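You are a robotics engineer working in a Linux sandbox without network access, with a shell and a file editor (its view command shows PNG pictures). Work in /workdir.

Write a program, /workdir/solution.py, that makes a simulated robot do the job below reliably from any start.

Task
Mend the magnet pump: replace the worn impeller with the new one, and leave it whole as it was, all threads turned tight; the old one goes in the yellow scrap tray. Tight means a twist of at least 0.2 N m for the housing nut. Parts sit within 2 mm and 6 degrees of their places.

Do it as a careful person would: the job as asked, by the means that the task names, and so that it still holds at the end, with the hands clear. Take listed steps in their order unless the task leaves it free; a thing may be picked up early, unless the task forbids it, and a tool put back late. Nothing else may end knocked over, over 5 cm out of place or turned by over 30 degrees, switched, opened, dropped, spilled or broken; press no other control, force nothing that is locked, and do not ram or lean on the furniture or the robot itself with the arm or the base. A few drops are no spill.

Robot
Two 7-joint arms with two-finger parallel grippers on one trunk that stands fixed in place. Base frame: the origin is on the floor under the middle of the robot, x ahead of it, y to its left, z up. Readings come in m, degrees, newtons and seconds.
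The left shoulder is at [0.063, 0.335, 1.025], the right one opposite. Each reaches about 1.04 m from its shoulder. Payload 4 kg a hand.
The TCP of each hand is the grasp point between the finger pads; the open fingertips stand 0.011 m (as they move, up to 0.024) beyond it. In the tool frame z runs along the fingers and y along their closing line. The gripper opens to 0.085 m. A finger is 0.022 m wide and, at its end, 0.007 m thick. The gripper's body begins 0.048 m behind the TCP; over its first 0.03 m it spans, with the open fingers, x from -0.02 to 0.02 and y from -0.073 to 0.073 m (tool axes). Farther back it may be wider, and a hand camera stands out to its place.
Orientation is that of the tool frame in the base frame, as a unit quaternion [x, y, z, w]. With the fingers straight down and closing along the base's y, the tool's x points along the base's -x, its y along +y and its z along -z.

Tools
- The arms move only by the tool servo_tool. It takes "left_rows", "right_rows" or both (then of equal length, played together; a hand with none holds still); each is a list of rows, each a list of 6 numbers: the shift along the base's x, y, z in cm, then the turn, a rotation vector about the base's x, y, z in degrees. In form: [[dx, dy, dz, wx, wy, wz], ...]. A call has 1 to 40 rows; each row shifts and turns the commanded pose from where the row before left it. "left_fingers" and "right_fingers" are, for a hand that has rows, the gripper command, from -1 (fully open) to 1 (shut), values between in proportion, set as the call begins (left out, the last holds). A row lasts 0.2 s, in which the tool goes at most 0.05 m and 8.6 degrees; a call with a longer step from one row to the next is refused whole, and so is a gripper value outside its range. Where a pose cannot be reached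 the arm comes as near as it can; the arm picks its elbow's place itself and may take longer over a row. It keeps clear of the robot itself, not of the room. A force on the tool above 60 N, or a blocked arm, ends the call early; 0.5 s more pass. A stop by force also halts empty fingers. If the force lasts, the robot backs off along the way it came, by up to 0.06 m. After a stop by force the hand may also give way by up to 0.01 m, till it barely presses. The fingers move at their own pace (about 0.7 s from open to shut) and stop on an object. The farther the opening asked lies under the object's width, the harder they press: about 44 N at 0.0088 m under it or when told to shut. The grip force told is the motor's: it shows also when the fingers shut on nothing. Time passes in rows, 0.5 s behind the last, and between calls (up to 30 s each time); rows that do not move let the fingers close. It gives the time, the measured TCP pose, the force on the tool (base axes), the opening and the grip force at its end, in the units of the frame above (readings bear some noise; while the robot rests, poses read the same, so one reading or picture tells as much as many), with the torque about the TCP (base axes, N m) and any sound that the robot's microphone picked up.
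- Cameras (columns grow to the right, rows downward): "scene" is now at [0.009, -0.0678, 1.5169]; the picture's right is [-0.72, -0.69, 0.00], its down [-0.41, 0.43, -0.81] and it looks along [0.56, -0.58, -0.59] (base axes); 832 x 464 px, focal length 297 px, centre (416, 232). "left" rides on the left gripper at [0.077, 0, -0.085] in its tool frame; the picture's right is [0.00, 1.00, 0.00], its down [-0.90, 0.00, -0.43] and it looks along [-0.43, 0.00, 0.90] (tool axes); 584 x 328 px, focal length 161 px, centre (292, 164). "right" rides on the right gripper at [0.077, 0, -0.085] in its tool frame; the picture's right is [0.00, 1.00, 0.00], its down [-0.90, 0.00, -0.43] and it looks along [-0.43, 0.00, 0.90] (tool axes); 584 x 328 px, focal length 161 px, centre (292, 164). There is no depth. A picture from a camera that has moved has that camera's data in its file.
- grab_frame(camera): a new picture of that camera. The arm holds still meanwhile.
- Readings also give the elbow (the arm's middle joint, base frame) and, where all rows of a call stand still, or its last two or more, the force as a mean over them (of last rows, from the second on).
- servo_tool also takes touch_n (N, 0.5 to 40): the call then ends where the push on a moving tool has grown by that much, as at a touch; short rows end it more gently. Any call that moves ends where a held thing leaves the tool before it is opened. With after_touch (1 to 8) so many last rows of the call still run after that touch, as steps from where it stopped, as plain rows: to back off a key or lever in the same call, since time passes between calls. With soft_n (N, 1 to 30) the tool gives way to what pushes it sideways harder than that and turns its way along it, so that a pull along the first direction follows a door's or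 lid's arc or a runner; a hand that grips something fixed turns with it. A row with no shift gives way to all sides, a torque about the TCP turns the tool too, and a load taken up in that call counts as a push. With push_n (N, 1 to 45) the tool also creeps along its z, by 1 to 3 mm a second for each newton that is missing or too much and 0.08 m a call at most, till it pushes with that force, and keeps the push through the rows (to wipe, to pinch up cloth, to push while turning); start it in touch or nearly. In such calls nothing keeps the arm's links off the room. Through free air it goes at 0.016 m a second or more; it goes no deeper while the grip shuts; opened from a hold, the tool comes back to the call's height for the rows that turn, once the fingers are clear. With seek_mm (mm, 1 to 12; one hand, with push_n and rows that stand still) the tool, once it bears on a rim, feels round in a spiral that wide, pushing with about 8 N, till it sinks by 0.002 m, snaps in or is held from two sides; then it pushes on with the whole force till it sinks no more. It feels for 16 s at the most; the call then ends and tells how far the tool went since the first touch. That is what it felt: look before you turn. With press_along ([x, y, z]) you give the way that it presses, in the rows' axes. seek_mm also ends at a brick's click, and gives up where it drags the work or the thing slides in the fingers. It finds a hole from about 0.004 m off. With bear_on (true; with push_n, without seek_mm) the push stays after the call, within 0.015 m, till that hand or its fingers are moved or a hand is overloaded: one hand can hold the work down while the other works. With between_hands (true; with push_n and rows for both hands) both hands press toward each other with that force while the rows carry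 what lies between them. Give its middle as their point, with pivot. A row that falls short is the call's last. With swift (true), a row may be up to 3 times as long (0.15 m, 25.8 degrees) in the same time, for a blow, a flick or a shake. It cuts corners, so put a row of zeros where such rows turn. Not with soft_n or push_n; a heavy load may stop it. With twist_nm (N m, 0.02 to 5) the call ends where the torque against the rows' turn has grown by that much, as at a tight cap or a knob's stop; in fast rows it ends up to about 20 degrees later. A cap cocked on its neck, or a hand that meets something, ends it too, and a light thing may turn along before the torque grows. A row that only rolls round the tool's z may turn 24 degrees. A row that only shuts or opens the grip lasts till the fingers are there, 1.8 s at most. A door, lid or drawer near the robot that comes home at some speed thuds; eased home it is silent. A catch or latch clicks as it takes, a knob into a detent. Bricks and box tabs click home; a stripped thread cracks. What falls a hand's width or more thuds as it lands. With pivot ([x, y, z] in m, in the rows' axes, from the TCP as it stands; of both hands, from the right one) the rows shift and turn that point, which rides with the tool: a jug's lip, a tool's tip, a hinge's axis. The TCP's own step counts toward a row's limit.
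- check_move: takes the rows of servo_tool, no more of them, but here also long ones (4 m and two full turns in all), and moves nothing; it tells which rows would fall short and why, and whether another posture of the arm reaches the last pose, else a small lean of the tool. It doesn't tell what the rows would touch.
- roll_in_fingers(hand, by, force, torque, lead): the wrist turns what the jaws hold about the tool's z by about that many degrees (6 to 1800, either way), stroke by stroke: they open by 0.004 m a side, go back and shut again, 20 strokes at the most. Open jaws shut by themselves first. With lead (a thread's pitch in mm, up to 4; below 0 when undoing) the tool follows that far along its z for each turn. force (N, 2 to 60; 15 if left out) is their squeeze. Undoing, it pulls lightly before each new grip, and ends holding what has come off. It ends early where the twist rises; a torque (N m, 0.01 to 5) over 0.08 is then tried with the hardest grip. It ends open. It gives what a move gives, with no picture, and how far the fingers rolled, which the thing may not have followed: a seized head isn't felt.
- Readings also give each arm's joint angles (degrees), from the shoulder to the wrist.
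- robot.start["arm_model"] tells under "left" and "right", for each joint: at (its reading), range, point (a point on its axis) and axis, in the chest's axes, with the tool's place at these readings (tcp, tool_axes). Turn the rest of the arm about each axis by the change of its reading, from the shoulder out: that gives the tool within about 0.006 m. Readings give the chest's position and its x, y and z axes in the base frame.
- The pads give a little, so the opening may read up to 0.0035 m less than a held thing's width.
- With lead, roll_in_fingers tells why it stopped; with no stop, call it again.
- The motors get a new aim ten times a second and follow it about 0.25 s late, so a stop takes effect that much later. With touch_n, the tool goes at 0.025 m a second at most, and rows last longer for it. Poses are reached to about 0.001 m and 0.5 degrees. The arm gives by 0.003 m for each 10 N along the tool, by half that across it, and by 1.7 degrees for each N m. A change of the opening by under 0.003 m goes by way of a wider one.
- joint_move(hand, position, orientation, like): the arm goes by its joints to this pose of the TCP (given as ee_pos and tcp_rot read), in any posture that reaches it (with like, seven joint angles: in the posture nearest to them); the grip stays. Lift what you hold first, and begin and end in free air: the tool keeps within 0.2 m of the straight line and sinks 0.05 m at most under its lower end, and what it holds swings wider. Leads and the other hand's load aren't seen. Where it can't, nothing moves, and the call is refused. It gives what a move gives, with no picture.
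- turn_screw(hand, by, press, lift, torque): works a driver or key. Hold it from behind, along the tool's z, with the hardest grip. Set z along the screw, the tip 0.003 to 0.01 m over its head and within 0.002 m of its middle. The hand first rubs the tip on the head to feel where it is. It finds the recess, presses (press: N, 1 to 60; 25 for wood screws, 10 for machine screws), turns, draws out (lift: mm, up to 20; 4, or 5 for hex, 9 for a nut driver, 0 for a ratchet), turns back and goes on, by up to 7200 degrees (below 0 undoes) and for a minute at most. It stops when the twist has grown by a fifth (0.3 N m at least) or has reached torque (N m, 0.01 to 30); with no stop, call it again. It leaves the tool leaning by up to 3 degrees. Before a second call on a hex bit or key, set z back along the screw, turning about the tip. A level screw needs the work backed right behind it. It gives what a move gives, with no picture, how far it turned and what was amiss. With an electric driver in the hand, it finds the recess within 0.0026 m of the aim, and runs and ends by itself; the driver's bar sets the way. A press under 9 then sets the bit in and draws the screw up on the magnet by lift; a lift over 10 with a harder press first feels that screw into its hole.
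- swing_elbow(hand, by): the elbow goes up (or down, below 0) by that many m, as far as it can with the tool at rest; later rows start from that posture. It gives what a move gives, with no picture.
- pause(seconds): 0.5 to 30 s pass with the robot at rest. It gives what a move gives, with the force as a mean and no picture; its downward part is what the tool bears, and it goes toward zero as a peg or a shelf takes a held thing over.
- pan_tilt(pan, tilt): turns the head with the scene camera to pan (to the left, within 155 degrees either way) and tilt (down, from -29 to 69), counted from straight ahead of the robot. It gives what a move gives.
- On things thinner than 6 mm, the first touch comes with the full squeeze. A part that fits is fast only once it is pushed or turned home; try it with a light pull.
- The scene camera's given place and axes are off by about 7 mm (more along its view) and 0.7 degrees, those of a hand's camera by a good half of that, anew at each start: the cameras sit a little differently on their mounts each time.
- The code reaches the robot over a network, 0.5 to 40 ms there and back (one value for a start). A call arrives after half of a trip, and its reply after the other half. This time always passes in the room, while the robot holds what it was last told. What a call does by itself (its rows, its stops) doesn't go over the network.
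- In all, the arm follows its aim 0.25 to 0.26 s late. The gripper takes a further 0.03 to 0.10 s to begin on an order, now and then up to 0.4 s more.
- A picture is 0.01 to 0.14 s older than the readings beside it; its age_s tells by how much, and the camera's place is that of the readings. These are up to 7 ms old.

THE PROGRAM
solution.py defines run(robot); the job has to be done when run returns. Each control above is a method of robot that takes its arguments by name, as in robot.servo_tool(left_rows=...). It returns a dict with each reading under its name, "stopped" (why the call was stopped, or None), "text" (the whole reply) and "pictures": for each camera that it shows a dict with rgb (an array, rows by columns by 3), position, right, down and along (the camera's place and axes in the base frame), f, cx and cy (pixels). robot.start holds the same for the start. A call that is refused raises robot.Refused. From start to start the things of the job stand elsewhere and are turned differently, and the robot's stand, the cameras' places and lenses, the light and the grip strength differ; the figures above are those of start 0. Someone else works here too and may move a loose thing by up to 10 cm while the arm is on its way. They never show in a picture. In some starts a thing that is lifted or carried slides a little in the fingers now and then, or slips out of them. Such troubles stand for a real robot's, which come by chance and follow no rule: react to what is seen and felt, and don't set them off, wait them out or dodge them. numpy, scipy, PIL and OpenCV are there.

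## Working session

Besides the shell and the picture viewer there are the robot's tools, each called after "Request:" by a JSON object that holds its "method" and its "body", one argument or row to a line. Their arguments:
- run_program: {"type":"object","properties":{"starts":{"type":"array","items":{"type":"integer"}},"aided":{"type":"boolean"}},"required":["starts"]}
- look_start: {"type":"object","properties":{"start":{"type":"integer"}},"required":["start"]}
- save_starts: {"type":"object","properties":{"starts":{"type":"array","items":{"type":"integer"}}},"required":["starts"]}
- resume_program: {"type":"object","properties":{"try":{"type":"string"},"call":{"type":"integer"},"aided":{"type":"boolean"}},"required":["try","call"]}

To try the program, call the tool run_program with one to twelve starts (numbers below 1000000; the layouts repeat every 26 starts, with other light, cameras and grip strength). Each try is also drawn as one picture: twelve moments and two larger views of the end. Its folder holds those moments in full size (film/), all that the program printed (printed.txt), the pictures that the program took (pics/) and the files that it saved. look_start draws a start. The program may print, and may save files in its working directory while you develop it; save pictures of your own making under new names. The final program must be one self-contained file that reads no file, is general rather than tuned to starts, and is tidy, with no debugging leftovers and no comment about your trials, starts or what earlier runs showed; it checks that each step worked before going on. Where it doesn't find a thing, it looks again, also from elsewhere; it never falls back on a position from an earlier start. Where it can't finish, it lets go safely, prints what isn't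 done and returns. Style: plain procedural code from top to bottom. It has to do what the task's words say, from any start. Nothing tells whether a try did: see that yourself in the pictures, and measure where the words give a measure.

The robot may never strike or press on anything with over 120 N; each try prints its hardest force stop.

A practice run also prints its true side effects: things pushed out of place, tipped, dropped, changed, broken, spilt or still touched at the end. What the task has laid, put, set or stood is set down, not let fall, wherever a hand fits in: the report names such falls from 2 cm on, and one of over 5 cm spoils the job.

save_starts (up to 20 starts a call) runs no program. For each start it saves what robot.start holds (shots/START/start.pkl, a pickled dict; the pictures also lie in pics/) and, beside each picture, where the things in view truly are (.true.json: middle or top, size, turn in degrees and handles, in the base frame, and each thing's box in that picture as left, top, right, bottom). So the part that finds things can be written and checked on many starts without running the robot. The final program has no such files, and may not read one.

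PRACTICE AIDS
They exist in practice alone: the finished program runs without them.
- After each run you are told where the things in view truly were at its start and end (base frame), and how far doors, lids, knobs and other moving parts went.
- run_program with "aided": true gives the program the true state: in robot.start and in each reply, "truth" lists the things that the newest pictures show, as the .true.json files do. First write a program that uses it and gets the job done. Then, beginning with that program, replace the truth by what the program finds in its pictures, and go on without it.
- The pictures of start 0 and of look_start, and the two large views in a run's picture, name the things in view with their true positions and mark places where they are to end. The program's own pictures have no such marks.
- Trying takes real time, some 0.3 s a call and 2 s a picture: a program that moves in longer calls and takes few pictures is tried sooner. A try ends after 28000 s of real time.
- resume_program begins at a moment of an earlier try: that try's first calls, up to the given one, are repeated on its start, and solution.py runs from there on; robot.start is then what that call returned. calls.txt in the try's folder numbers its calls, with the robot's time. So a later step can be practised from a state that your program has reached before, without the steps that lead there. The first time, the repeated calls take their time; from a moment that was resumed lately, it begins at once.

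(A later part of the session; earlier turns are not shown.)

```bash
cd /workdir && cat src/b_space.py src/c_motion.py
```

```text
# ---------------------------------------------------------------- room on the bench

def seat_of(name):
    """Where a part sits in the finished pump."""
    offset = STUDS[NUTS.index(name)] if name in NUTS else 0
    return compose(S['pump'], np.r_[offset + (SEAT[kind_of(name)] - SEAT['housing']) * UP, 0, 0, 0])


def map_bench(views):
    """Mark where the bench ends, and how high things may stand that are no part of the job."""
    near_pump = distances(S['pump']) < 0.3
    pictures = [from_above(view, MAP, S['bench']) for view in views]
    S['greenness'] = np.percentile(np.concatenate([greenness(rgb[valid & near_pump]) for rgb, valid in pictures]), 60)
    covered = ndimage.binary_closing(colour_share(views, S['bench'], is_bench)[0] < 0.45, iterations=2, border_value=1)
    covered = ndimage.binary_opening(covered, iterations=2, border_value=1)
    covered &= (distances(S['pump']) > 0.105) & ~in_box(MAP, S['tray'], TRAY_HALF + 0.012)
    for name, pose in S['parts'].items():
        covered &= distances(pose) > shape_of(name)['radius'] + 0.025
    edge = ndimage.median_filter(covered.argmin(axis=0), 61)
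    S['off bench'] = np.arange(MAP_SIZE[0])[:, None] < edge
    strange = ndimage.binary_opening(covered & ~S['off bench'], iterations=2)
    S['strange'] = strange * np.clip(1.5 * MAP_CELL * ndimage.distance_transform_edt(strange), 0.09, 0.27)
    # Parts are not looked for off the bench or on other things; at first the new impeller is one of the small ones.
    S['barred'] = S['off bench'] | ndimage.binary_opening(strange, iterations=2 if 'new impeller' in S['parts'] else 16)


def note_changes(view):
    """Mark the cells where a view shows something that the map does not explain."""
    blocks = [block for _, blocks in known_things() for block in blocks]
    explained = ndimage.binary_dilation(silhouette(view, blocks) | (view['free'] == 0), iterations=5)
    image, valid = from_above(dict(view, free=(~explained).astype(np.uint8)), MAP, S['bench'])
    valid &= distances(view['eye']) < 1.5 * (view['eye'][2] - S['bench'])
    valid &= ~ndimage.binary_dilation(S['off bench'] | (S['strange'] > 0), iterations=6)
    S['doubtful'][valid] = HOUSING_HEIGHT * ndimage.binary_opening(valid & ~is_bench(image), iterations=2)[valid]


def height_map(without=None, strange=True):
    """How high over the bench things reach in each cell of the map."""
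    studs = [posed(box_corners((0.003, 0.003), 0, PIN_TIP['nut'] - SEAT['nut']), seat_of(nut)) for nut in NUTS]
    heights = np.zeros(MAP_SIZE)
    for name, blocks in known_things(but=without) + [('studs', studs)]:
        for block in blocks:
            corners = np.round((block[:, 1::-1] - MAP_CORNER[::-1]) / MAP_CELL).astype(np.int32)
            top = cv2.fillConvexPoly(np.zeros(MAP_SIZE), cv2.convexHull(corners), block[:, 2].max() - S['bench'])
            if name == 'tray':
                top[in_box(MAP, S['tray'], TRAY_HALF - 0.008)] = TRAY_FLOOR
            heights = np.maximum(heights, top)
    return np.max([heights, S['strange'], S['doubtful']], axis=0) if strange else heights


def hand_points(width):
    """Points on the gripper, its camera and the wrist, in the hand frame."""
    camera_box = [(x, y, z) for x in (-0.1, -0.075, -0.05) for y in (-0.025, 0, 0.025) for z in (0.062, 0.11)]
    wrist = [0.046 * heading(angle) + z * UP for angle in range(0, 360, 45) for z in (0.09, 0.13, 0.17, 0.22, 0.28)]
    return np.vstack(gripper_boxes(width) + [camera_box, wrist])


def held_points():
    return posed(outline(shape_of(S['held'])), S['grip']) if S['held'] else np.zeros((0, 3))


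def clearance(points, heights):
    """The least distance from these points to anything that stands on the bench, up to 0.02."""
    cells = np.argwhere(heights > TRAY_FLOOR)
    xy, tops = MAP_CORNER + cells * MAP_CELL, S['bench'] + heights[tuple(cells.T)]
    near = ((xy > points[:, :2].min(0) - 0.02) & (xy < points[:, :2].max(0) + 0.02)).all(1)
    near &= tops > points[:, 2].min() - 0.02
    points = points[points[:, 2] < tops[near].max(initial=0) + 0.02]
    level = ((points[:, None, :2] - xy[near]) ** 2).sum(2)
    return np.sqrt((level + np.maximum(points[:, 2:] - tops[near], 0) ** 2).min(initial=0.02 ** 2))


def easy_yaw(place):
    """The hand's turn with the wrist in the middle of its range: the camera looks at the shoulder."""
    return 180 + np.degrees(np.arctan2(place[1] - SHOULDER[1], place[0] - SHOULDER[0]))


def swing_of(hand):
    return nearest_angle(hand[5] - easy_yaw(hand), 0)


def leaning(place, lean, yaw):
    """A hand pose that leans about the fingers' closing line; above 0, the camera is on top."""
    return np.r_[place[:3], lean * heading(yaw + 90)[:2], yaw]


def in_reach(pose):
    return WRIST_REACH[0] <= np.linalg.norm(posed(WRIST_TO_TCP * UP, pose) - SHOULDER) <= WRIST_REACH[1]


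def lean_into_reach(pose):
    """The pose, with the fingers leant away from the shoulder as far as the arm's length needs."""
    pose = np.array(pose, float)
    for _ in range(120):
        if np.linalg.norm(posed(WRIST_TO_TCP * UP, pose) - SHOULDER) <= WRIST_REACH[1]:
            break
        pose[3:5] += 0.5 * heading(easy_yaw(pose) + 90)[:2]
    return pose


def awkwardness(hand):
    """What a hand pose's turn and tilt are worth in lost room; endless where the arm cannot take it."""
    swing, tilt = abs(swing_of(hand)), tilt_of(hand)
    if swing > 150 or tilt > MOST_LEAN + 5 or not (in_reach(hand) and in_reach(raised(hand, 0.015))):
        return np.inf
    return 0.00003 * swing + 0.0003 * max(swing - 120, 0) + 0.00002 * tilt + 0.000002 * swing * tilt


def grasps_of(name, pose):
    """Hand poses that take a part, each with a cost: round its waist (its foot if it is upside down),
    the more in line with it the better, or, where it lies, across its bulk in any way."""
    shape = shape_of(name)
    waist, reach = shape['waist'] * UP * (1 if tilt_of(pose) < 150 else 0.2), shape['grasp'] - shape['waist']
    level = np.degrees(np.arctan2(pose[4], pose[3])) + 90 if tilt_of(pose) else easy_yaw(pose)
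    yaws = level - pose[5] + np.arange(0, 360, 15)
    leans = [*range(-100, -40, 5), *range(-40, 40, 2), *range(40, 240, 5)]
    if shape is HOUSING:
        yaws, leans = range(75, 286, 15), range(-30, 45, 3)
    for yaw in yaws:
        for lean in leans:
            depth = 0.3 * shape['radius'] * abs(np.sin(np.radians(lean))) * (shape is not HOUSING)
            cost = 0.0006 * min(abs(lean), 10) + 0.0001 * abs(lean) + 0.0001 * abs(yaw - 180) * (shape is HOUSING)
            cost += 0.0004 * max(lean - MOST_LEAN + 4, LEAST_LEAN + 4 - lean, 0)
            yield cost, compose(pose, backed(leaning(waist, lean, yaw), reach - depth))
    if shape is not HOUSING and not is_level(pose):
        bulk = posed(outline(shape), pose)
        for turn in range(0, 360, 15):
            across = (bulk - bulk.mean(0)) @ heading(level + turn + 90)
            middle = bulk.mean(0) + heading(level + turn + 90) * (across.min() + across.max()) / 2
            for lean in range(-20, 61, 10):
                yield 0.03 + 0.012 * abs(heading(2 * turn)[1]), backed(leaning(middle, lean, level + turn), reach)


def best_grasp(name, pose):
    """The grasp with most room and least cost that is not like one that has missed; None if there is none."""
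    shape, heights = shape_of(name), height_map(name)
    floor = max(posed(outline(shape), pose)[:, 2].min(), S['bench'])
    points = np.vstack([hand_points(shape['open']), *gripper_boxes(shape['width'])[:2]])
    least = np.where(points[:, 2] < 0.02, floor + 0.0015, S['bench'] + 0.01)
    options = [(cost + awkwardness(hand), hand) for cost, hand in grasps_of(name, pose)]
    best = (-np.inf, None)
    for cost, hand in sorted(options, key=lambda pair: pair[0]):
        if 0.02 - cost <= best[0]:
            break
        lift = max((least - posed(points, hand)[:, 2]).max(), 0)
        if lift > 0.005:
            continue
        hand = raised(hand, lift)
        rooms = np.array([clearance(posed(points, backed(hand, back)), heights) for back in (0, 0.006, 0.02, 0.04)])
        turns = np.array([(axes_of(hand) * axes_of(other).inv()).magnitude() for other in S['missed']])
        cost += 3 * lift + 0.05 * (rooms < 0.001).sum() + 0.04 * np.exp(-(turns / 0.4) ** 2).sum()
        best = max(best, (rooms.min() - cost, hand), key=lambda pair: pair[0])
    log('  best grasp', best[0]) #D
    return best[1]


def hand_for(pose, yaw=None):
    """The hand pose that puts the held part at a pose; a round part is turned to suit the yaw."""
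    pose = np.array(pose, float)
    if yaw is not None:
        pose[5] = yaw - inverse(S['grip'])[5]
    return compose(pose, inverse(S['grip']))


def is_square(grip):
    """Whether the fingers close square to the axis of a part that they hold so."""
    return abs(axes_of(grip).apply(UP)[1]) < 0.15


def hands_to_lay(place):
    """Hand poses that stand the held part on a place. Where the hand cannot lean that far, they lay
    it on its side, turned so that it can be taken again in a better way."""
    (x, y, z), easy = axes_of(S['grip']).apply(UP), easy_yaw(place)
    if is_square(S['grip']) and LEAST_LEAN <= np.degrees(np.arctan2(-x, z)) <= MOST_LEAN:
        return [hand_for(np.r_[place[:3], 0, 0, 0], easy + swing) for swing in range(-120, 121, 15)]
    lean = min(range(0, MOST_LEAN - 3, 2),
               key=lambda lean: abs(tilt_of(compose(leaning(place, lean, 0), S['grip'])) - LYING_TILT) + 0.7 * lean)
    swings = np.array([-90, 90]) - np.degrees(np.arctan2(y, x)) if lean < 20 else (-30, 0, 30)
    hands = [leaning(place, lean, easy + swing) for swing in swings]
    loads = [posed(held_points(), hand) for hand in hands]
    return [hand + np.r_[place[:3] - [*load.mean(0)[:2], load[:, 2].min()], 0, 0, 0] for hand, load in zip(hands, loads)]


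def best_hand(hands):
    """Of these hand poses, the one with most room round the opened hand, and a score for it."""
    heights, points = height_map(), hand_points(shape_of(S['held'])['open'])
    scores = [clearance(posed(points, hand), heights) - awkwardness(hand) for hand in hands]
    return hands[np.argmax(scores)], max(scores)


def free_spot():
    """A place on the bench for the held part, with room for the hand, in easy reach and close by."""
    radius, heights = shape_of(S['held'])['radius'], height_map()
    tray = in_box(MAP, S['tray'], TRAY_HALF)
    from_low = ndimage.distance_transform_edt((heights == 0) & ~tray) * MAP_CELL - max(radius + 0.025, 0.06)
    from_tall = ndimage.distance_transform_edt(heights < 0.058) * MAP_CELL - max(radius + 0.04, 0.085)
    from_edge = ndimage.distance_transform_edt(~S['off bench']) * MAP_CELL - max(radius + 0.03, 0.09)
    room = np.min([from_low, from_tall, from_edge, 0.705 - distances(SHOULDER), distances(SHOULDER) - 0.45], axis=0)
    score = 20 * np.minimum(room, 0) - distances(here())
    for share in (0.25, 0.5, 0.75):
        score -= 0.1 * in_box(here()[:2] + share * (MAP - here()[:2]), S['tray'], TRAY_HALF + 0.01)
    best = (-np.inf, None)
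    for _ in range(30):
        cell = np.unravel_index(score.argmax(), MAP_SIZE)
        spot = np.append(MAP[cell], S['bench'])
        if score[cell] <= best[0]:
            break
        best = max(best, (score[cell] + 40 * min(best_hand(hands_to_lay(spot))[1] - 0.012, 0), spot),
                   key=lambda pair: pair[0])
        score[distances(spot) < 0.03] = -np.inf
    if best[1] is None:
        raise RuntimeError(f'there is no room to put the {S["held"]} down')
    return best[1]

# ---------------------------------------------------------------- motion

class Mishap(RuntimeError):
    """Something went wrong that another try may put right."""


def as_hand(pose):
    """The pose, with its turn counted the way the wrist goes."""
    return np.r_[pose[:5], easy_yaw(pose) + swing_of(pose)]


def here():
    return as_hand(pose_of(S['reply']['right_ee_pos'], Rot.from_quat(S['reply']['right_tcp_rot']) * DOWN.inv()))


def held_pose():
    return compose(here(), S['grip'])


def opening():
    return S['reply']['right_gripper_width']


def holds(name):
    return abs(opening() - shape_of(name)['width']) < 0.005


def upward_force():
    return S['reply'].get('right_mean force', S['reply']['right_contact_force'])[2]


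def lose(name, trouble):
    """Give up knowing where a part is, and begin the step anew."""
    S['lost'].add(name)
    raise Mishap(f'the {name} {trouble}')


def servo(robot, rows, width=None, **stops):
    """Play rows on the right arm, with the fingers sent to a width; tells if it was stopped."""
    if width is not None:
        stops['right_fingers'] = float(np.clip(1 - 2 * width / WIDE_OPEN, -1, 1))
    rows = np.array(rows, float).tolist()
    for first in range(0, len(rows), 40):
        S['reply'] = robot.servo_tool(right_rows=rows[first:first + 40], **stops)
        trace(rows[first:first + 40], stops) #D
        name = S['held']
        if name and ('left the tool' in str(S['reply']['stopped']) or opening() < LEAST_HOLD):
            S['parts'][name], S['held'] = held_pose(), None
            lose(name, 'slipped out of the fingers')
        if S['reply']['stopped']:
            return True
    return False


def rows_along(path, step=0.04):
    rows = []
    for start, end in zip(path, path[1:]):
        count = max(np.linalg.norm((end - start)[:3]) / step, np.linalg.norm((end - start)[3:]) / 8, 1)
        poses = np.linspace(start, end, int(np.ceil(count)) + 1)
        rows += [np.r_[100 * (b - a)[:3], (axes_of(b) * axes_of(a).inv()).as_rotvec(degrees=True)]
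                 for a, b in zip(poses, poses[1:])]
    return rows


def roll_rows(angle, per_row=24):
    """Rows that turn the hand about the fingers, anticlockwise as seen from above."""
    count = int(np.ceil(abs(angle) / per_row))
    return [np.r_[0, 0, 0, axes_of(here()).apply(UP) * angle / count]] * count


def rise_row(by):
    return [np.r_[0, 0, 100 * by, 0, 0, 0]]


def move(robot, pose, width=None, step=0.04, **stops):
    return servo(robot, rows_along([here(), as_hand(pose)], step), width, **stops)


def rise(robot, by, **stops):
    return move(robot, lean_into_reach(raised(here(), by)), **stops)


def settle(robot, pose, within=0.0004):
    """Close in on a pose that the hand has all but reached."""
    for _ in range(5):
        error = as_hand(pose) - here()
        if apart(pose, here()) < within and abs(error[2]) < 0.0008 and np.abs(error[3:]).max() < 0.6:
            return
        move(robot, here() + error * (0.7 if np.abs(error[:3]).max() < 0.002 else 1))


def feel_down(robot, depth, touch=2.5, step=0.001):
    """Lower the hand till it touches something; tells whether it did."""
    count = int(np.ceil(depth / step))
    return servo(robot, rise_row(-depth / count) * count, touch_n=touch)


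def set_fingers(robot, width):
    servo(robot, STILL * 3, width)


def safe_level(way, width):
    """The least height of the TCP at which the hand and its load pass over everything on a way."""
    level = max(pose[2] for pose in way)
    if 'strange' not in S:
        return level
    # A part that is lost may lie on top of anything.
    heights = S['bench'] + ndimage.maximum_filter(height_map(), 7) + max([0] + [shape_of(name)['size'] for name in S['lost']])
    points = np.vstack([hand_points(width), held_points()])
    for pose in way:
        world = posed(points, lean_into_reach(np.r_[pose[:2], level, pose[3:]]))
        cells = np.clip(np.round((world[:, :2] - MAP_CORNER) / MAP_CELL).astype(int), 0, np.array(MAP_SIZE) - 1)
        level += max((heights[tuple(cells.T)] - world[:, 2]).max() + 0.015, 0)
    return level


def travel(robot, goal, width=None):
    """Rise as far as the things on the way need, cross over, and come down to the goal."""
    start, goal = here(), as_hand(lean_into_reach(goal))
    way = np.linspace(start, goal, int(max(apart(start, goal) / 0.02, np.linalg.norm((goal - start)[3:]) / 4)) + 2)
    level = way[:, 2] = safe_level(way, max(opening(), width or 0))
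    way = [lean_into_reach(pose) for pose in way]
    rows = rows_along([start, way[0]]) + STILL * int(level > start[2] + 0.004)
    rows += rows_along(way[:-1:2] + way[-1:], 0.045) + STILL * int(level > goal[2] + 0.004)
    if servo(robot, rows + rows_along([way[-1], goal]) + STILL, width):
        raise Mishap('the arm met something on its way')
    if np.linalg.norm((here() - goal)[:3]) > 0.01 or np.abs(here() - goal)[3:].max() > 5:
        raise Mishap('the arm did not get where it was sent')


def ready_arm(robot):
    """Give the right arm an elbow-up posture, high over the bench's front edge."""
    pose = np.r_[0.52, -0.55, S['bench'] + 0.255, 0, 0, 170]
    try:
        S['reply'] = robot.joint_move(hand='right', position=pose[:3].tolist(), like=[-25, 30, 0, 80, 0, 70, 10],
                                      orientation=(axes_of(pose) * DOWN).as_quat().tolist())
    except robot.Refused:
        move(robot, pose)


def look(robot):
    picture = robot.grab_frame(camera='right')['pictures']['right']
    # The camera's stated place and the TCP's reading disagree by a small constant shift.
    S['shifts'].append(picture['position'] - posed(CAMERA_IN_HAND, here()))
    view = {'rgb': picture['rgb'].astype(np.float32), 'eye': picture['position'] - np.mean(S['shifts'], axis=0),
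            'axes': np.array([picture['right'], picture['down'], picture['along']]).T, 'hand': here(),
            'f': picture['f'], 'centre': np.array([picture['cx'], picture['cy']]) - 0.5}
    load = [posed(block, S['grip']) for block in blocks_of(shape_of(S['held']), 0.006)] if S['held'] else []
    view['free'] = unhidden(view, gripper_boxes(opening()) + load)
    keep(view) #D
    if 'strange' in S:
        note_changes(view)
    return view


def viewpoint(place, swing, height, past=0.0, tilt=0.0):
    """A hand pose past a place, so that the camera is more over it; tilt turns its look more downward."""
    yaw = easy_yaw(place) + swing
    return leaning(np.r_[(place[:3] + past * heading(yaw))[:2], S['bench'] + height], tilt, yaw)


def go_over(robot, pose, width=None):
    """Go to a pose, or to as far over it as it takes to keep clear."""
    travel(robot, np.r_[pose[:2], safe_level([pose], max(opening(), width or 0)), pose[3:]], width)


def look_from(robot, pose, width=None):
    go_over(robot, pose, width)
    return look(robot)
```

```bash
cd /workdir && cat src/d_job.py
```

```text
# ---------------------------------------------------------------- finding things

def sweep(robot, shift=0.0):
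    """Views of the whole bench before the right arm."""
    stops = [(0.52, y, 0) for y in (-0.55, -0.27, 0)] + [(0.68, y, 15) for y in (0, -0.27, -0.55)]
    return [look_from(robot, leaning([x - abs(shift) / 3, y + shift, S['bench'] + 0.255], lean, 180))
            for x, y, lean in stops]


def circle(robot, place, height):
    """Views of a place from three sides."""
    swings = (110, 0, -110) if swing_of(here()) > 0 else (-110, 0, 110)
    return [look_from(robot, viewpoint(place, swing, height, -0.015), WIDE_OPEN) for swing in swings]


def survey(robot):
    """Find the pump, the tray and the new impeller, and measure how the camera sits on the hand."""
    views, rough = [], None
    for shift in (0, 0.12, -0.12):
        views += sweep(robot, shift)
        for some in (views[-3:], views[-6:-3]):
            rough = pump_in(some) if rough is None else rough
        if rough is not None:
            break
    else:
        raise RuntimeError('the pump was not found')
    rounds = ((45, 0.215, 0.03, 0), (135, 0.15, 0.03, 0), (45, 0.15, 0.03, 0), (0, 0.145, 0.06, 28),
              (-45, 0.15, 0.03, 0), (-135, 0.15, 0.03, 0))
    close = [look_from(robot, viewpoint(rough, *figures)) for figures in rounds]
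    S['pump'], quality = fit_pump_and_mount(close, views, rough)
    log('pump', S['pump'], quality, S['mount'] * 1000) #D
    if quality < 0.35:
        raise Mishap('the pump could not be measured')
    S['bench'] = S['pump'][2] - SEAT['housing']
    S['parts'] = {name: seat_of(name) for name in ['worn impeller', 'housing'] + NUTS}
    S['tray'] = tray_in(views)
    if S['tray'] is None:
        S['tray'] = sweep_for_tray(robot)
    map_bench(views)
    search(robot, 'new impeller', views)
    map_bench(views)


def sweep_for_tray(robot):
    for shift in (0.05, 0.15, -0.12):
        tray = tray_in(sweep(robot, shift))
        if tray is not None:
            return tray
    raise RuntimeError('the scrap tray was not found')


def find_tray(robot):
    """Look where the tray stands now; what lies in it has gone along with it."""
    views, tray = [], None
    for swing in (0, -70, 70):
        views.append(look_from(robot, viewpoint(S['tray'], swing, 0.2, 0.08, 10)))
        tray = tray_in(views)
        if tray is not None:
            break
    tray = sweep_for_tray(robot) if tray is None else tray
    if apart(tray, S['tray']) > 0.01:
        S['doubtful'][:] = 0
        S['lost'] |= {name for name in S['parts'] if in_tray(name)}
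    S['tray'] = tray


def in_tray(name):
    waist = posed(shape_of(name)['waist'] * UP, S['parts'][name])
    return in_box(waist[:2], S['tray'], TRAY_HALF - 0.012) and waist[2] < S['bench'] + 0.05


def settled(name, pose):
    """The pose, made exact where the part stands on its foot or its head on a level that is known."""
    shape, seat, tilt = shape_of(name), seat_of(name), 180 * (tilt_of(pose) > 90)
    levels = [S['bench'] + TRAY_FLOOR * in_box(pose[:2], S['tray'], TRAY_HALF)] + [seat[2]] * int(apart(pose, seat) < 0.003)
    for foot in np.array(levels) + outline(shape)[:, 2].max() * (tilt > 0):
        if abs(tilt_of(pose) - tilt) < 7 and abs(pose[2] - foot) < 0.003:
            return np.r_[posed(shape['waist'] * UP, pose)[:2], foot, tilt, 0, pose[5]]
    return pose


def search(robot, name, views=None):
    """Find a loose part however it lies: round the place where it was last, then all over the bench."""
    last = S['parts'].get(name, S['pump'])
    log('SEARCH', name, last) #D
    S['lost'].add(name)
    views = views or circle(robot, last, 0.2)
    for shift in (0, 0.1, -0.1, None):
        for place in blobs_in(views, name, last, np.inf)[:3]:
            pose = pose_in(circle(robot, place, place[2] - S['bench'] + 0.09), name, place)
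            if pose is not None:
                S['parts'][name] = settled(name, pose)
                log('found', name, S['parts'][name], true_pose(name, pose)) #D
                S['lost'].remove(name)
                S['doubtful'][:] = 0
                if apart(pose, last) > 0.015:
                    S['missed'] = []
                return
        if shift is not None:
            views = sweep(robot, shift)
            tray = tray_in(views)
            S['tray'] = S['tray'] if tray is None else tray
    raise RuntimeError(f'the {name} was not found')


def look_again(robot, name):
    """Check from where the hand is that a part has not moved; gives its pose as now seen, or None."""
    known, waist = S['parts'][name], shape_of(name)['waist'] * UP
    leeway = (0.003, 0.003, 0, 0, 0, 0) if is_level(known) else (0.003, 0.003, 0.0003, 3, 3, 3)
    pose, mark, _ = refit([look(robot)], name, known, leeway)
    shift = (posed(waist, pose) - posed(waist, known))[:2]
    turn = nearest_angle(pose[5] - known[5], 0) * (name == 'housing')
    log('  again', name, shift * 1000, turn, mark) #D
    if np.linalg.norm(shift) > 0.007 or abs(turn) > 15 or mark < GOOD_MARK:
        return None
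    return known + np.r_[shift, 0, 0, 0, turn]


def height_over_seat(robot, name):
    """How high over its seat the camera finds a part that is on its pins."""
    view, seat = look(robot), seat_of(name)
    fits = [refit([view], name, raised(seat, lift), (0.0001, 0.0001, 0.002, 0.3, 0.3, 0)) for lift in (0, 0.004, 0.008)]
    pose, mark, _ = max(fits, key=lambda found: found[1])
    log('  over seat', name, (pose - seat) * [1000, 1000, 1000, 1, 1, 1], mark) #D
    if mark < GOOD_MARK - 0.1:
        lose(name, 'is not in its place')
    return pose[2] - seat[2]


# ---------------------------------------------------------------- handling

def look_at_grip(robot):
    """Measure how the held part sits between the fingers, for it may have slid."""
    shape, view = shape_of(S['held']), look(robot)
    view = in_hand_frame(dict(view, free=unhidden(view, gripper_boxes(opening()))))
    # A round part that is held aslant is seen too nearly end on; it is only ever set down by touch.
    if shape is HOUSING or tilt_of(S['grip']) < 12:
        S['grip'] = grip_in(view, shape, S['grip'])
    log('  held', S['held'], S['grip'] * [1000, 1000, 1000, 1, 1, 1], true_pose(S['held'], held_pose())) #D


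def let_go(robot):
    name = S['held']
    S['parts'][name], S['held'] = settled(name, held_pose()), None
    set_fingers(robot, opening() + 0.013)
    rise(robot, 0.04)


def feel_to(robot, pose):
    """Go to a pose with care; tells whether the hand got there, or all but."""
    return not move(robot, pose, touch_n=4, step=0.005) or np.linalg.norm((here() - pose)[:3]) < 0.003


def pick_up(robot, name):
    """Take a part however it lies, looking again at each stage of the approach, and lift it a little."""
    shape, known = shape_of(name), S['parts'][name]
    grasp = best_grasp(name, known)
    if grasp is None:
        lose(name, 'lies where the hand cannot take it')
    log('grasp', name, grasp, swing_of(grasp), compose(inverse(grasp), known)) #D
    S['missed'].append(grasp)
    go_over(robot, backed(grasp, 0.045), shape['open'])
    pose = look_again(robot, name)
    if pose is None:
        lose(name, 'is not where it was')
    S['parts'][name], grasp = pose, compose(pose, compose(inverse(known), grasp))
    if not (feel_to(robot, lean_into_reach(backed(grasp, 0.035))) and feel_to(robot, grasp)):
        lose(name, 'could not be reached')
    pose = look_again(robot, name)
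    if pose is None or apart(pose, S['parts'][name]) > 0.004:
        lose(name, 'is not where it was')
    settle(robot, grasp)
    servo(robot, STILL * 4, 0)
    grip = compose(inverse(here()), S['parts'][name])
    if is_square(grip):
        grip[1] = 0
    if opening() < LEAST_HOLD or tilt_of(grip) < 12 and not holds(name):
        set_fingers(robot, shape['open'])
        lose(name, 'was not gripped well')
    S['held'], S['grip'] = name, grip
    look_at_grip(robot) #D
    if rise(robot, 0.02, touch_n=15, step=0.005):
        let_go(robot)
        lose(name, 'is stuck')
    S['missed'] = []
    look_at_grip(robot)


def lower_and_let_go(robot, place):
    """Feel the held part down onto a level place, and leave it there."""
    name, hand = S['held'], best_hand(hands_to_lay(place))[0]
    move(robot, lean_into_reach(np.r_[hand[:2], here()[2], hand[3:]]))
    touched = move(robot, raised(hand, 0.007), touch_n=4, step=0.005)
    if touched and here()[2] > hand[2] + 0.014:
        S['doubtful'][distances(place) < 0.05] = HOUSING_HEIGHT
        raise Mishap(f'something is in the way of the {name}')
    if not touched and not feel_down(robot, 0.02):
        raise Mishap(f'the {name} found nothing to stand on')
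    log('set down', name, (here() - as_hand(hand)) * [1000, 1000, 1000, 1, 1, 1], held_pose()) #D
    S['grip'][:3] += axes_of(here()).inv().apply(UP) * (hand[2] - here()[2])
    let_go(robot)
    if tilt_of(S['parts'][name]):
        search(robot, name)


def put_aside(robot):
    """Put the held part on a free spot of the bench."""
    for _ in range(5):
        spot = free_spot()
        travel(robot, raised(best_hand(hands_to_lay(spot))[0], HOUSING_HEIGHT + 0.01))
        look_at_grip(robot)
        if not S['doubtful'][distances(spot) < shape_of(S['held'])['radius'] + 0.02].any():
            break
    lower_and_let_go(robot, spot)


def fetch(robot, name):
    """End holding a part in line with the fingers; one that is not is stood up and taken again."""
    for _ in range(7):
        if S['held']:
            put_aside(robot)
        pick_up(robot, name)
        if tilt_of(S['grip']) < 7:
            return
    raise RuntimeError(f'the {name} could not be stood up')


def probe(robot, name, yaw, offset):
    """Try the held part on its pins, shifted by an offset in the hand's axes; gives how far it sinks."""
    tip = raised(seat_of(name), PIN_TIP[kind_of(name)] - SEAT[kind_of(name)])
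    if apart(held_pose(), tip) > 0.008:
        travel(robot, hand_for(raised(tip, 0.016), yaw))
    elif held_pose()[2] < tip[2] + 0.004:
        move(robot, raised(here(), tip[2] + 0.006 - held_pose()[2]))
    look_at_grip(robot)
    if name in NUTS:
        S['grip'][3:5] = 0
    tip[:3] += axes_of(hand_for(tip, yaw)).apply(offset)
    settle(robot, hand_for(raised(tip, 0.004), yaw))
    feel_down(robot, 0.013)
    log('probe', name, offset[:2] * 1000, (held_pose() - tip) * [1000, 1000, 1000, 1, 1, 1]) #D
    return tip[2] - held_pose()[2]


def put_in(robot, name):
    """Fetch the impeller or the housing and press it home in the pump."""
    fetch(robot, name)
    seat = seat_of(name)
    yaw = None if name == 'housing' else best_hand(hands_to_lay(seat))[0][5]
    if not any(probe(robot, name, yaw, offset) > 0.005 for offset in PROBES):
        raise Mishap(f'the {name} does not go on')
    feel_down(robot, held_pose()[2] - seat[2] + 0.006, touch=8, step=0.002)
    felt = held_pose()[2] - seat[2]
    log('home', name, (held_pose() - seat) * [1000, 1000, 1000, 1, 1, 1]) #D
    let_go(robot)
    S['parts'][name] = seat
    if min(height_over_seat(robot, name), felt) > 0.0015:
        lose(name, 'does not go home')


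# ---------------------------------------------------------------- nuts

def on_stud(name):
    pose, seat = S['parts'][name], seat_of(name)
    return not S['held'] and apart(pose, seat) < 0.004 and tilt_of(pose) < 15 and pose[2] < seat[2] + 0.009


def over_stud(name, lift, swing):
    """The hand pose round a nut that is unscrewed by lift, turned by swing from the easy yaw."""
    seat = seat_of(name)
    return np.r_[seat[:3] + (NUT['grasp'] + np.clip(lift, 0, THREAD)) * UP, 0, 0, easy_yaw(seat) + swing]


def reach_round_nut(robot, name, lift, swing):
    pose = over_stud(name, lift, swing)
    travel(robot, raised(pose, 0.016), NUT_FREE)
    settle(robot, raised(pose, 0.016), 0.001)
    if move(robot, pose, touch_n=5, step=0.004) and here()[2] > pose[2] + 0.003:
        raise Mishap(f'the fingers do not get round the {name}')
    settle(robot, pose)


def wind_back(robot, pose):
    """Let go of the nut and turn the hand back round it for the next stroke."""
    start = here()
    servo(robot, STILL * 2 + [np.r_[70 * (pose - start)[:3], 0, 0, 0]] + roll_rows(pose[5] - start[5]), NUT_FREE)
    settle(robot, pose, 0.0008)


def pull_is_held(robot, force):
    """Pull lightly on the nut; tells whether the thread holds it, and then eases off again."""
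    for pulls in range(1, 5):
        servo(robot, rise_row(0.0015) + STILL * 3)
        if upward_force() < -force:
            servo(robot, rise_row(-0.0015 * pulls))
            return True
    return False


def unscrew(robot, name):
    """Turn a nut off its stud and end holding it."""
    lift = S['parts'][name][2] - seat_of(name)[2]
    reach_round_nut(robot, name, lift, -STROKE / 2)
    for _ in range(30):
        servo(robot, STILL * 2 + roll_rows(STROKE) + rise_row(0.002) + STILL * 3, 0)
        lift = min(lift + PITCH * STROKE / 360, THREAD)
        S['parts'][name] = raised(seat_of(name), lift)
        if not holds(name):
            lose(name, 'is not between the fingers')
        if upward_force() > -2.5 and not pull_is_held(robot, 2.5):
            S['held'], S['grip'] = name, np.r_[0, 0, -NUT['grasp'], 0, 0, 0]
            log('off', name, lift) #D
            rise(robot, 0.008)
            look_at_grip(robot)
            return
        wind_back(robot, over_stud(name, lift, -STROKE / 2))
    raise RuntimeError(f'the {name} does not come off')


def start_nut(robot, name):
    """Set the held nut on its stud and turn it till the thread holds it."""
    yaw, least = easy_yaw(seat_of(name)) + STROKE / 2, np.inf
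    for offset in PROBES:
        sunk = probe(robot, name, yaw, offset)
        least = min(least, sunk)
        if min(0.001, least + 0.0015) < sunk < 0.007:
            foot = np.r_[seat_of(name)[:2], held_pose()[2] - 0.001, 0, 0, 0]
            way = [as_hand(hand_for(foot, yaw - turn)) for turn in np.linspace(0, STROKE, 26)]
            servo(robot, rows_along([np.r_[way[0][:2], here()[2], way[0][3:]]] + way))
            if pull_is_held(robot, 5):
                S['held'], S['parts'][name] = None, raised(seat_of(name), THREAD)
                return
            log('  no thread') #D
            rise(robot, 0.004)
    raise Mishap(f'the {name} does not catch its thread')


def screw_on(robot, name):
    """Fetch a nut, start it on its stud and run it down till it is snug."""
    if on_stud(name):
        unscrew(robot, name)
    fetch(robot, name)
    start_nut(robot, name)
    for stroke in range(1, 20):
        wind_back(robot, over_stud(name, THREAD - stroke * PITCH * STROKE / 360, STROKE / 2))
        snug = servo(robot, STILL * 2 + roll_rows(-STROKE), 0.02, twist_nm=0.12)
        if not holds(name):
            lose(name, 'is not between the fingers')
        if snug and stroke > 7:
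            break
    log('snug', name, stroke) #D
    set_fingers(robot, NUT_FREE)
    move(robot, raised(here(), 0.016))
    lift = height_over_seat(robot, name)
    S['parts'][name] = raised(seat_of(name), lift)
    if not snug or lift > 0.002:
        raise Mishap(f'the {name} does not run down')


def tighten(robot, name):
    """Turn a nut on with the hardest grip till the wrist has twice felt the twist that makes it tight."""
    felt = 0
    for twist in TIGHT:
        reach_round_nut(robot, name, 0, 45)
        servo(robot, STILL * 4 + roll_rows(-90, 2.5), 0, twist_nm=twist)
        felt += holds(name) and 'torque' in str(S['reply']['stopped'])
        log('twist', name, twist, felt, swing_of(here()), S['reply']['right_gripper_force']) #D
        set_fingers(robot, NUT_FREE)
        move(robot, raised(here(), 0.016))
        if felt == 2:
            return
    raise RuntimeError(f'the {name} does not get tight')


# ---------------------------------------------------------------- the job

def take_off(robot, name):
    """Take a nut or the housing off the pump and put it aside."""
    if name in NUTS and on_stud(name):
        unscrew(robot, name)
    elif not S['held']:
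        pick_up(robot, name)
    put_aside(robot)


def scrap(robot, name):
    """Set the worn impeller down in the tray."""
    if not S['held']:
        find_tray(robot)
        if in_tray(name) and (len(S['missed']) > 1 or best_grasp(name, S['parts'][name]) is None):
            return
    fetch(robot, name)
    travel(robot, raised(best_hand(hands_to_lay(S['tray']))[0], TRAY_HEIGHT + 0.012))
    look_at_grip(robot)
    tray = tray_in([look(robot)])
    if tray is None or apart(tray, S['tray']) > 0.015:
        put_aside(robot)
        raise Mishap('the tray is not where it was')
    lower_and_let_go(robot, S['tray'])
    if look_again(robot, name) is None:
        search(robot, name)
    if not in_tray(name):
        raise Mishap(f'the {name} is not in the tray')


def check_scrap(robot, name):
    """See that the worn impeller still lies in the tray."""
    find_tray(robot)
    if name in S['lost'] or look_again(robot, name) is None:
        search(robot, name)
    if not in_tray(name):
        scrap(robot, name)


def back_off(robot):
    """Get clear after a mishap, and find what has been lost."""
    if not S['held'] and opening() > 0.005:
        set_fingers(robot, min(opening() + 0.008, WIDE_OPEN))
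    for _ in range(3):
        rise(robot, 0.012)
    joints = S['reply']['right_joint angles']
    if abs(joints[4]) > 80 or joints[5] < 0 or abs(joints[2]) > 80:
        log('POSTURE', joints) #D
        rise(robot, S['bench'] + 0.3 - here()[2])
        ready_arm(robot)
    for name in sorted(S['lost']):
        search(robot, name)


def persist(robot, step, *name):
    """Carry out a step, beginning it anew after each mishap."""
    for attempt in range(10):
        try:
            if attempt:
                back_off(robot)
            mark(step.__name__, *name) #D
            return step(robot, *name)
        except Mishap as mishap:
            trouble = mishap
            print(f'Trying again: {mishap}.')
            log('MISHAP', mishap) #D
    raise RuntimeError(trouble)


def get_ready(robot):
    """Move the left hand out of the way and bring the right one over the bench."""
    aside = np.array([0.40, 0.40, 1.12]) - robot.start['left_ee_pos']
    robot.servo_tool(left_rows=[[*(100 * aside / 14), 0, 0, 0]] * 14)
    robot.pan_tilt(pan=-15, tilt=45) #D
    ready_arm(robot)


def mend(robot, steps):
    """Do the steps in their order, striking out each one that is done."""
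    get_ready(robot)
    while steps:
        persist(robot, *steps[0])
        steps.pop(0)


def withdraw(robot):
    """Put down whatever is still held, and take the hand away."""
    if S['held']:
        with suppress(RuntimeError, robot.Refused):
            persist(robot, put_aside)
    if S['held']:
        S['held'] = None
        feel_down(robot, 0.2, step=0.005)
    set_fingers(robot, min(opening() + 0.008, WIDE_OPEN))
    rise(robot, max(S['bench'] + 0.25 - here()[2], 0))


def run(robot):
    robot = debug(robot) #D
    S.clear()
    S.update(reply=robot.start, mount=np.zeros(6), shifts=[], bench=BENCH_GUESS, held=None, parts={}, lost=set(),
             missed=[], doubtful=np.zeros(MAP_SIZE))
    steps = [(survey,)] + [(take_off, name) for name in NUTS + ['housing']]
    steps += [(scrap, 'worn impeller'), (put_in, 'new impeller'), (put_in, 'housing')]
    steps += [(step, name) for step in (screw_on, tighten) for name in NUTS] + [(check_scrap, 'worn impeller')]
    try:
        mend(robot, steps)
        print('The pump is mended.')
    except (RuntimeError, robot.Refused) as trouble:
        print(f'Stopped: {trouble}. Not done:', ', '.join(' '.join([step.__name__, *name]) for step, *name in steps))
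        log('FAIL', repr(trouble)) #D
    except Exception: #D
        log('CRASH', traceback.format_exc()); print(traceback.format_exc()[-600:]) #D
    dump() #D
    withdraw(robot)
```

```bash
cd /workdir && cat src/z_debug.py src/x_toss.py src/x_drop.py && cat t11.py t14.py t15.py sub.py ov.sh && ls runs | tail -30
```

```text
import pickle, traceback, time
np.set_printoptions(precision=4, suppress=True, linewidth=250)
D = {'log': [], 'views': [], 'calls': 0, 'truth': [], 'states': {}}
def log(*a):
    D['log'].append('[%d %.0f] ' % (D['calls'], S['reply'].get('t', 0)) + ' '.join('%.3f' % x if isinstance(x, (float, np.floating)) else str(x).replace('\n', ' ') for x in a))
def trace(rows, stops):
    r = S['reply']; tot = np.sum(rows, 0)
    extra = [l for l in r['text'].split('\n') if not l.startswith(('left_', 'right_', 'chest', 'head ', 't:', 'right joints', 'stopped', 'left joints'))]
    log('    .', len(rows), np.round(tot * [10, 10, 10, 1, 1, 1], 1), {k[-7:]: round(v, 2) for k, v in stops.items()} or '', '@', np.round(here() * [1000, 1000, 1000, 1, 1, 1], 1), 'F', r.get('right_mean force', r['right_contact_force']), 'M', r['right_ft_torque'][2], 'w', r['right_gripper_width'], 'STOP ' + r['stopped'][:150] if r['stopped'] else '', *extra)
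def keep(view):
    D['views'].append(dict({k: v for k, v in view.items() if k not in ('rgb', 'free')}, call=D['calls'], here=here(), width=opening(), held=S['held'], grip=S.get('grip'), truth=D['truth'], mount=S['mount'], bench=S['bench'], state=pickle.dumps({k: S[k] for k in ('parts', 'lost', 'pump', 'tray', 'greenness') if k in S})))
def true_pose(name, pose):
    kind = kind_of(name); mid = posed(np.array({'nut': [0, 0, .0145], 'impeller': [0, 0, .022], 'housing': [-.008, 0, .028]}[kind]), pose)
    c = [t for t in D['truth'] if t['name'] == {'nut': 'housing nut', 'housing': 'pump housing'}.get(kind, name) and 'centre' in t]
    if not c: return ''
    t = min(c, key=lambda t: np.linalg.norm(t['centre'] - mid))
    return 'ERR %s tilt %.0f/%s turn %.1f/%s' % (np.round((mid - t['centre']) * 1000, 1), tilt_of(pose), t['tilt'], pose[5], t['yaw'] + 90)
class Wrap:
    def __init__(s, robot): s.robot = robot; s.start = robot.start; s.Refused = robot.Refused
    def __getattr__(s, n):
        def f(**k):
            r = getattr(s.robot, n)(**k); D['calls'] += 1
            if 'truth' in r and n == 'grab_frame': D['truth'] = r['truth']
            return r
        return f
def debug(robot): return Wrap(robot)
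def mark(*tag):
    log('MARK', *tag); D['states'][D['calls']] = pickle.dumps(S | {'reply': {k: v for k, v in S['reply'].items() if k not in ('pictures', 'truth')}})
def dump():
    open('log.txt', 'w').write('\n'.join(D['log']) + '\n')
    pickle.dump((D['views'], D['states']), open('views.pkl', 'wb'))
    print('t', S['reply'].get('t'), 'calls', D['calls'])
import random
SALT = 'b'
def toss(robot, name, rng):
    u = rng.random(); a = rng.uniform(0, 360)
    place = S['tray'][:3] + rng.uniform(0, 0.08) * heading(a) if u < 0.15 else S['pump'][:3] + rng.uniform(0.0, 0.14) * heading(a)
    place[0] = np.clip(place[0], 0.60, 0.77); place[1] = min(place[1], S['pump'][1] + 0.12)
    hand = leaning(place, rng.uniform(0, 15 if name == 'housing' else 40), easy_yaw(place) + rng.uniform(-40, 40)); hand[2] = S['bench']
    hand[2] = safe_level([hand], opening()) + rng.uniform(0, 0.025)
    travel(robot, hand)
    log('DROP', name, held_pose())
    S['parts'][name], S['held'] = held_pose(), None
    S['lost'].add(name); set_fingers(robot, opening() + 0.015)
def regain(robot, name):
    if name in S['lost']: back_off(robot)
    if name in NUTS and on_stud(name): unscrew(robot, name)
    fetch(robot, name)
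def mend(robot, steps):
    rng = random.Random(str(robot.start['right_joint angles']) + str(robot.start['pictures']['scene']['f']) + SALT)
    get_ready(robot); persist(robot, survey)
    u = rng.random(); out = []
    if u < 0.3:
        for n in NUTS: persist(robot, take_off, n)
        names = ['housing'] * 9
    elif u < 0.55: names = ['new impeller'] * 12 + ['first nut'] * 9
    else: names = ['first nut'] * 12 + ['new impeller'] * 9
    dead = set()
    for name in names:
        if name in dead or S['reply']['t'] > 1150: continue
        try:
            if S['held'] != name:
                if S['held']: persist(robot, put_aside)
                persist(robot, regain, name)
            toss(robot, name, rng); t = S['reply']['t']
            persist(robot, regain, name); log('REGAINED', name, S['reply']['t'] - t); out.append(round(S['reply']['t'] - t))
        except (RuntimeError, robot.Refused) as e:
            log('GAVEUP', name, repr(e)); dead.add(name); out.append(name + ': ' + str(e)); S['lost'].discard(name); S['missed'] = []
            if S['held']: break
    __import__('builtins').print(names[0], out)
def print(*a):
    if not str(a[0]).startswith(('Trying', 'The pump', 't')): __import__('builtins').print(*[str(x)[:600] for x in a][:2])
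import random
X = {'rng': None, 'carry': False, 'count': {}, 'step': None}
_servo, _travel, _mark = servo, travel, mark
def mark(*tag):
    X['step'] = tag; _mark(*tag)
def travel(robot, goal, width=None):
    X['carry'] = True
    try: _travel(robot, goal, width)
    finally: X['carry'] = False
def servo(robot, rows, width=None, **stops):
    if X['rng'] is None: X['rng'] = random.Random(str(robot.start['right_joint angles']) + str(robot.start['pictures']['scene']['f']) + SALT)
    rng, n = X['rng'], X['count'].get(X['step'], 0)
    if S['held'] and X['carry'] and len(rows) > 5:
        X['count'][X['step']] = n + 1
        if rng.random() < (0.65 if n == 0 else 0.0):
            u = rng.random()
            k = rng.randint(0, 3) if u < 0.4 else len(rows) - rng.randint(2, 6) if u < 0.8 else rng.randint(1, len(rows) - 2)
            if k > 0: _servo(robot, rows[:k], width)
            log('DROP', S['held'], k, len(rows), held_pose())
            return _servo(robot, rows[k:k + 2] + STILL * 2, shape_of(S['held'])['width'] + 0.015)
    return _servo(robot, rows, width, **stops)
def screw_on(robot, name):
    if on_stud(name):
        unscrew(robot, name)
    fetch(robot, name)
    start_nut(robot, name)
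    set_fingers(robot, NUT_FREE)
    move(robot, raised(here(), 0.016))
def tighten(robot, name): pass
def print(*a):
    if not str(a[0]).startswith('Trying'): __import__('builtins').print(*[str(x)[:90] for x in a][:2])
SALT = 'a'
from rv import *
import time
L=lib(True); globals().update(L)
def setup(run,calls):
    vs=runviews(run,L,calls)
    st=L['states']; k=max(c for c in st if c<=calls[0]); S.update(pickle.loads(st[k])); S.update(pickle.loads(vs[0]['state'])); S['held']=None; S['mount']=vs[0]['mount']; S['bench']=vs[0]['bench']
    return vs
def truth(vs,name): 
    return [(t['centre'],t['tilt'],t['yaw']+90) for t in vs[0]['truth'] if t['name']=={'housing':'pump housing'}.get(name,name)]
if __name__=='__main__':
  for run,calls in (('017_start10',(273,275,277)),('017_start12',(279,281,283)),('017_start12',(285,287,289)),('017_start12',(291,293,295)),('017_start12',(315,317,319)),('017_start10',(359,361,363)),('017_start10',(383,385,387))):
    vs=setup(run,calls); print(run,calls,len(vs),truth(vs,'housing'))
    refit(vs,'housing',seat_of('housing'),(.003,.003,.003,8,8,8))
    B=blobs_in(vs,'housing',S['parts']['housing'],np.inf); t=time.time()
    L["log"]=lambda *a:print(*a) if "pose" in a[0] else None
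    p=pose_in(vs,'housing',B[0]); L['log']=lambda *a:print(*['%.3f'%x if isinstance(x,(float,np.floating)) else x for x in a])
    print('  ->',None if p is None else (p,posed(np.array([-.008,0,.028]),p),tilt_of(p)),time.time()-t)
from t11 import *
L['log']=lambda *a:None
for run,call,name in (('019_start0',506,'new impeller'),('019_start2',470,'new impeller'),('019_start7',574,'first nut'),('019_start9',123,'first nut'),('019_start5',127,'first nut'),('019_start11',236,'second nut'),('019_start13',310,'third nut'),('019_start14',606,'third nut'),('019_start15',443,'worn impeller'),('019_start4',375,'housing'),('019_start4',556,'first nut'),('019_start4',589,'first nut'),('019_start0',389,'housing'),('019_start16',568,'housing')):
    V,st=pickle.load(open(f'runs/{run}/views.pkl','rb')); S.clear(); S.update(pickle.loads(st[min(c for c in st if c>=call)])); S['missed']=[]
    pose=settled(name,S['parts'][name]); print(run,name,pose)
    for k in range(2):
        t=time.time(); L['log']=lambda *a:print('   score %.4f'%a[1],end=' ')
        g=best_grasp(name,pose)
        if g is None: print('NONE'); break
        S['missed'].append(g); grip=compose(inverse(g),pose); a=axes_of(grip).apply(UP)
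        S['held'],S['grip']=name,grip; h=hands_to_lay(np.array([.65,-.3,.725])); S['held']=None
        print(g,'swing %.0f tilt %.0f'%(swing_of(g),tilt_of(g)),'axis',a.round(2),'lay lean %.0f'%tilt_of(h[0]),'part tilt %.0f'%tilt_of(compose(h[0],grip)),len(h),'%.1fs'%(time.time()-t))
from t11 import *
from draw import overlay
from mont import mont
L['log']=lambda *a:None
ims=[]
for run,calls,name,pose in (('020_start3',(158,),'new impeller',None),('020_start3',(260,),'new impeller',None),('020_start14',(507,),'new impeller',None),('020_start8',(161,),'first nut',None),
   ('020_start17',(314,316,318),'new impeller',[0.7306,-0.4949,0.7436,75.9294,-9.4802,7.3613]),('020_start17',(141,143,145),'first nut',[0.7518,-0.2753,0.7366,-90.9088,8.5749,-4.705]),('020_start2',(358,360,362),'first nut',[0.5443,-0.0612,0.7369,72.0522,-49.9789,1.7213]),('020_start8',(200,202,204),'first nut',[0.696,-0.025,0.731,-52,-52,-23])):
    vs=setup(run,calls); p=S['parts'][name] if pose is None else np.array(pose)
    for v in vs: ims.append(overlay(L,v,shape_of(name),p,50,3))
mont(ims,'/tmp/m.png',4)
def sub(f,a,b,n=1):
    s=open(f).read(); assert s.count(a)>=1,(f,a); assert n==0 or s.count(a)==n,(f,a,s.count(a)); open(f,'w').write(s.replace(a,b))
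def func(f,name,new):
    import re
    s=open(f).read(); i=s.index(f'def {name}('); m=re.search(r'\n\n\n(?=\S)',s[i:]); j=i+m.start() if m else len(s.rstrip('\n'))
    open(f,'w').write(s[:i]+new.strip('\n')+s[j:])
A,B,C,Dj='src/a_vision.py','src/b_space.py','src/c_motion.py','src/d_job.py'
#!/bin/bash
W=400 ./lg.sh $1 ${2:-0} ${3:-99999} | grep -E "DROP|found|MISHAP|REGAINED|GAVEUP|\] grasp|set down|POSTURE" | python3 -c "
import sys,re
for l in sys.stdin:
    l=re.sub(r'-?\d+\.\d{3,}',lambda m:('%.3f'%float(m[0]) if abs(float(m[0]))<1.2 else '%.0f'%float(m[0])),l.strip()); l=re.sub(r' turn .*','',l); l=re.sub(r'(first nut|new impeller|housing) ','',l)
    print(l[:150])"
017_start12
017_start18
017_start3
017_start8
018_start12
018_start3
019_start0
019_start11
019_start13
019_start14
019_start15
019_start16
019_start2
019_start4
019_start5
019_start6
019_start7
019_start9
020_start0
020_start11
020_start13
020_start14
020_start15
020_start17
020_start2
020_start3
020_start5
020_start7
020_start8
020_start9
```

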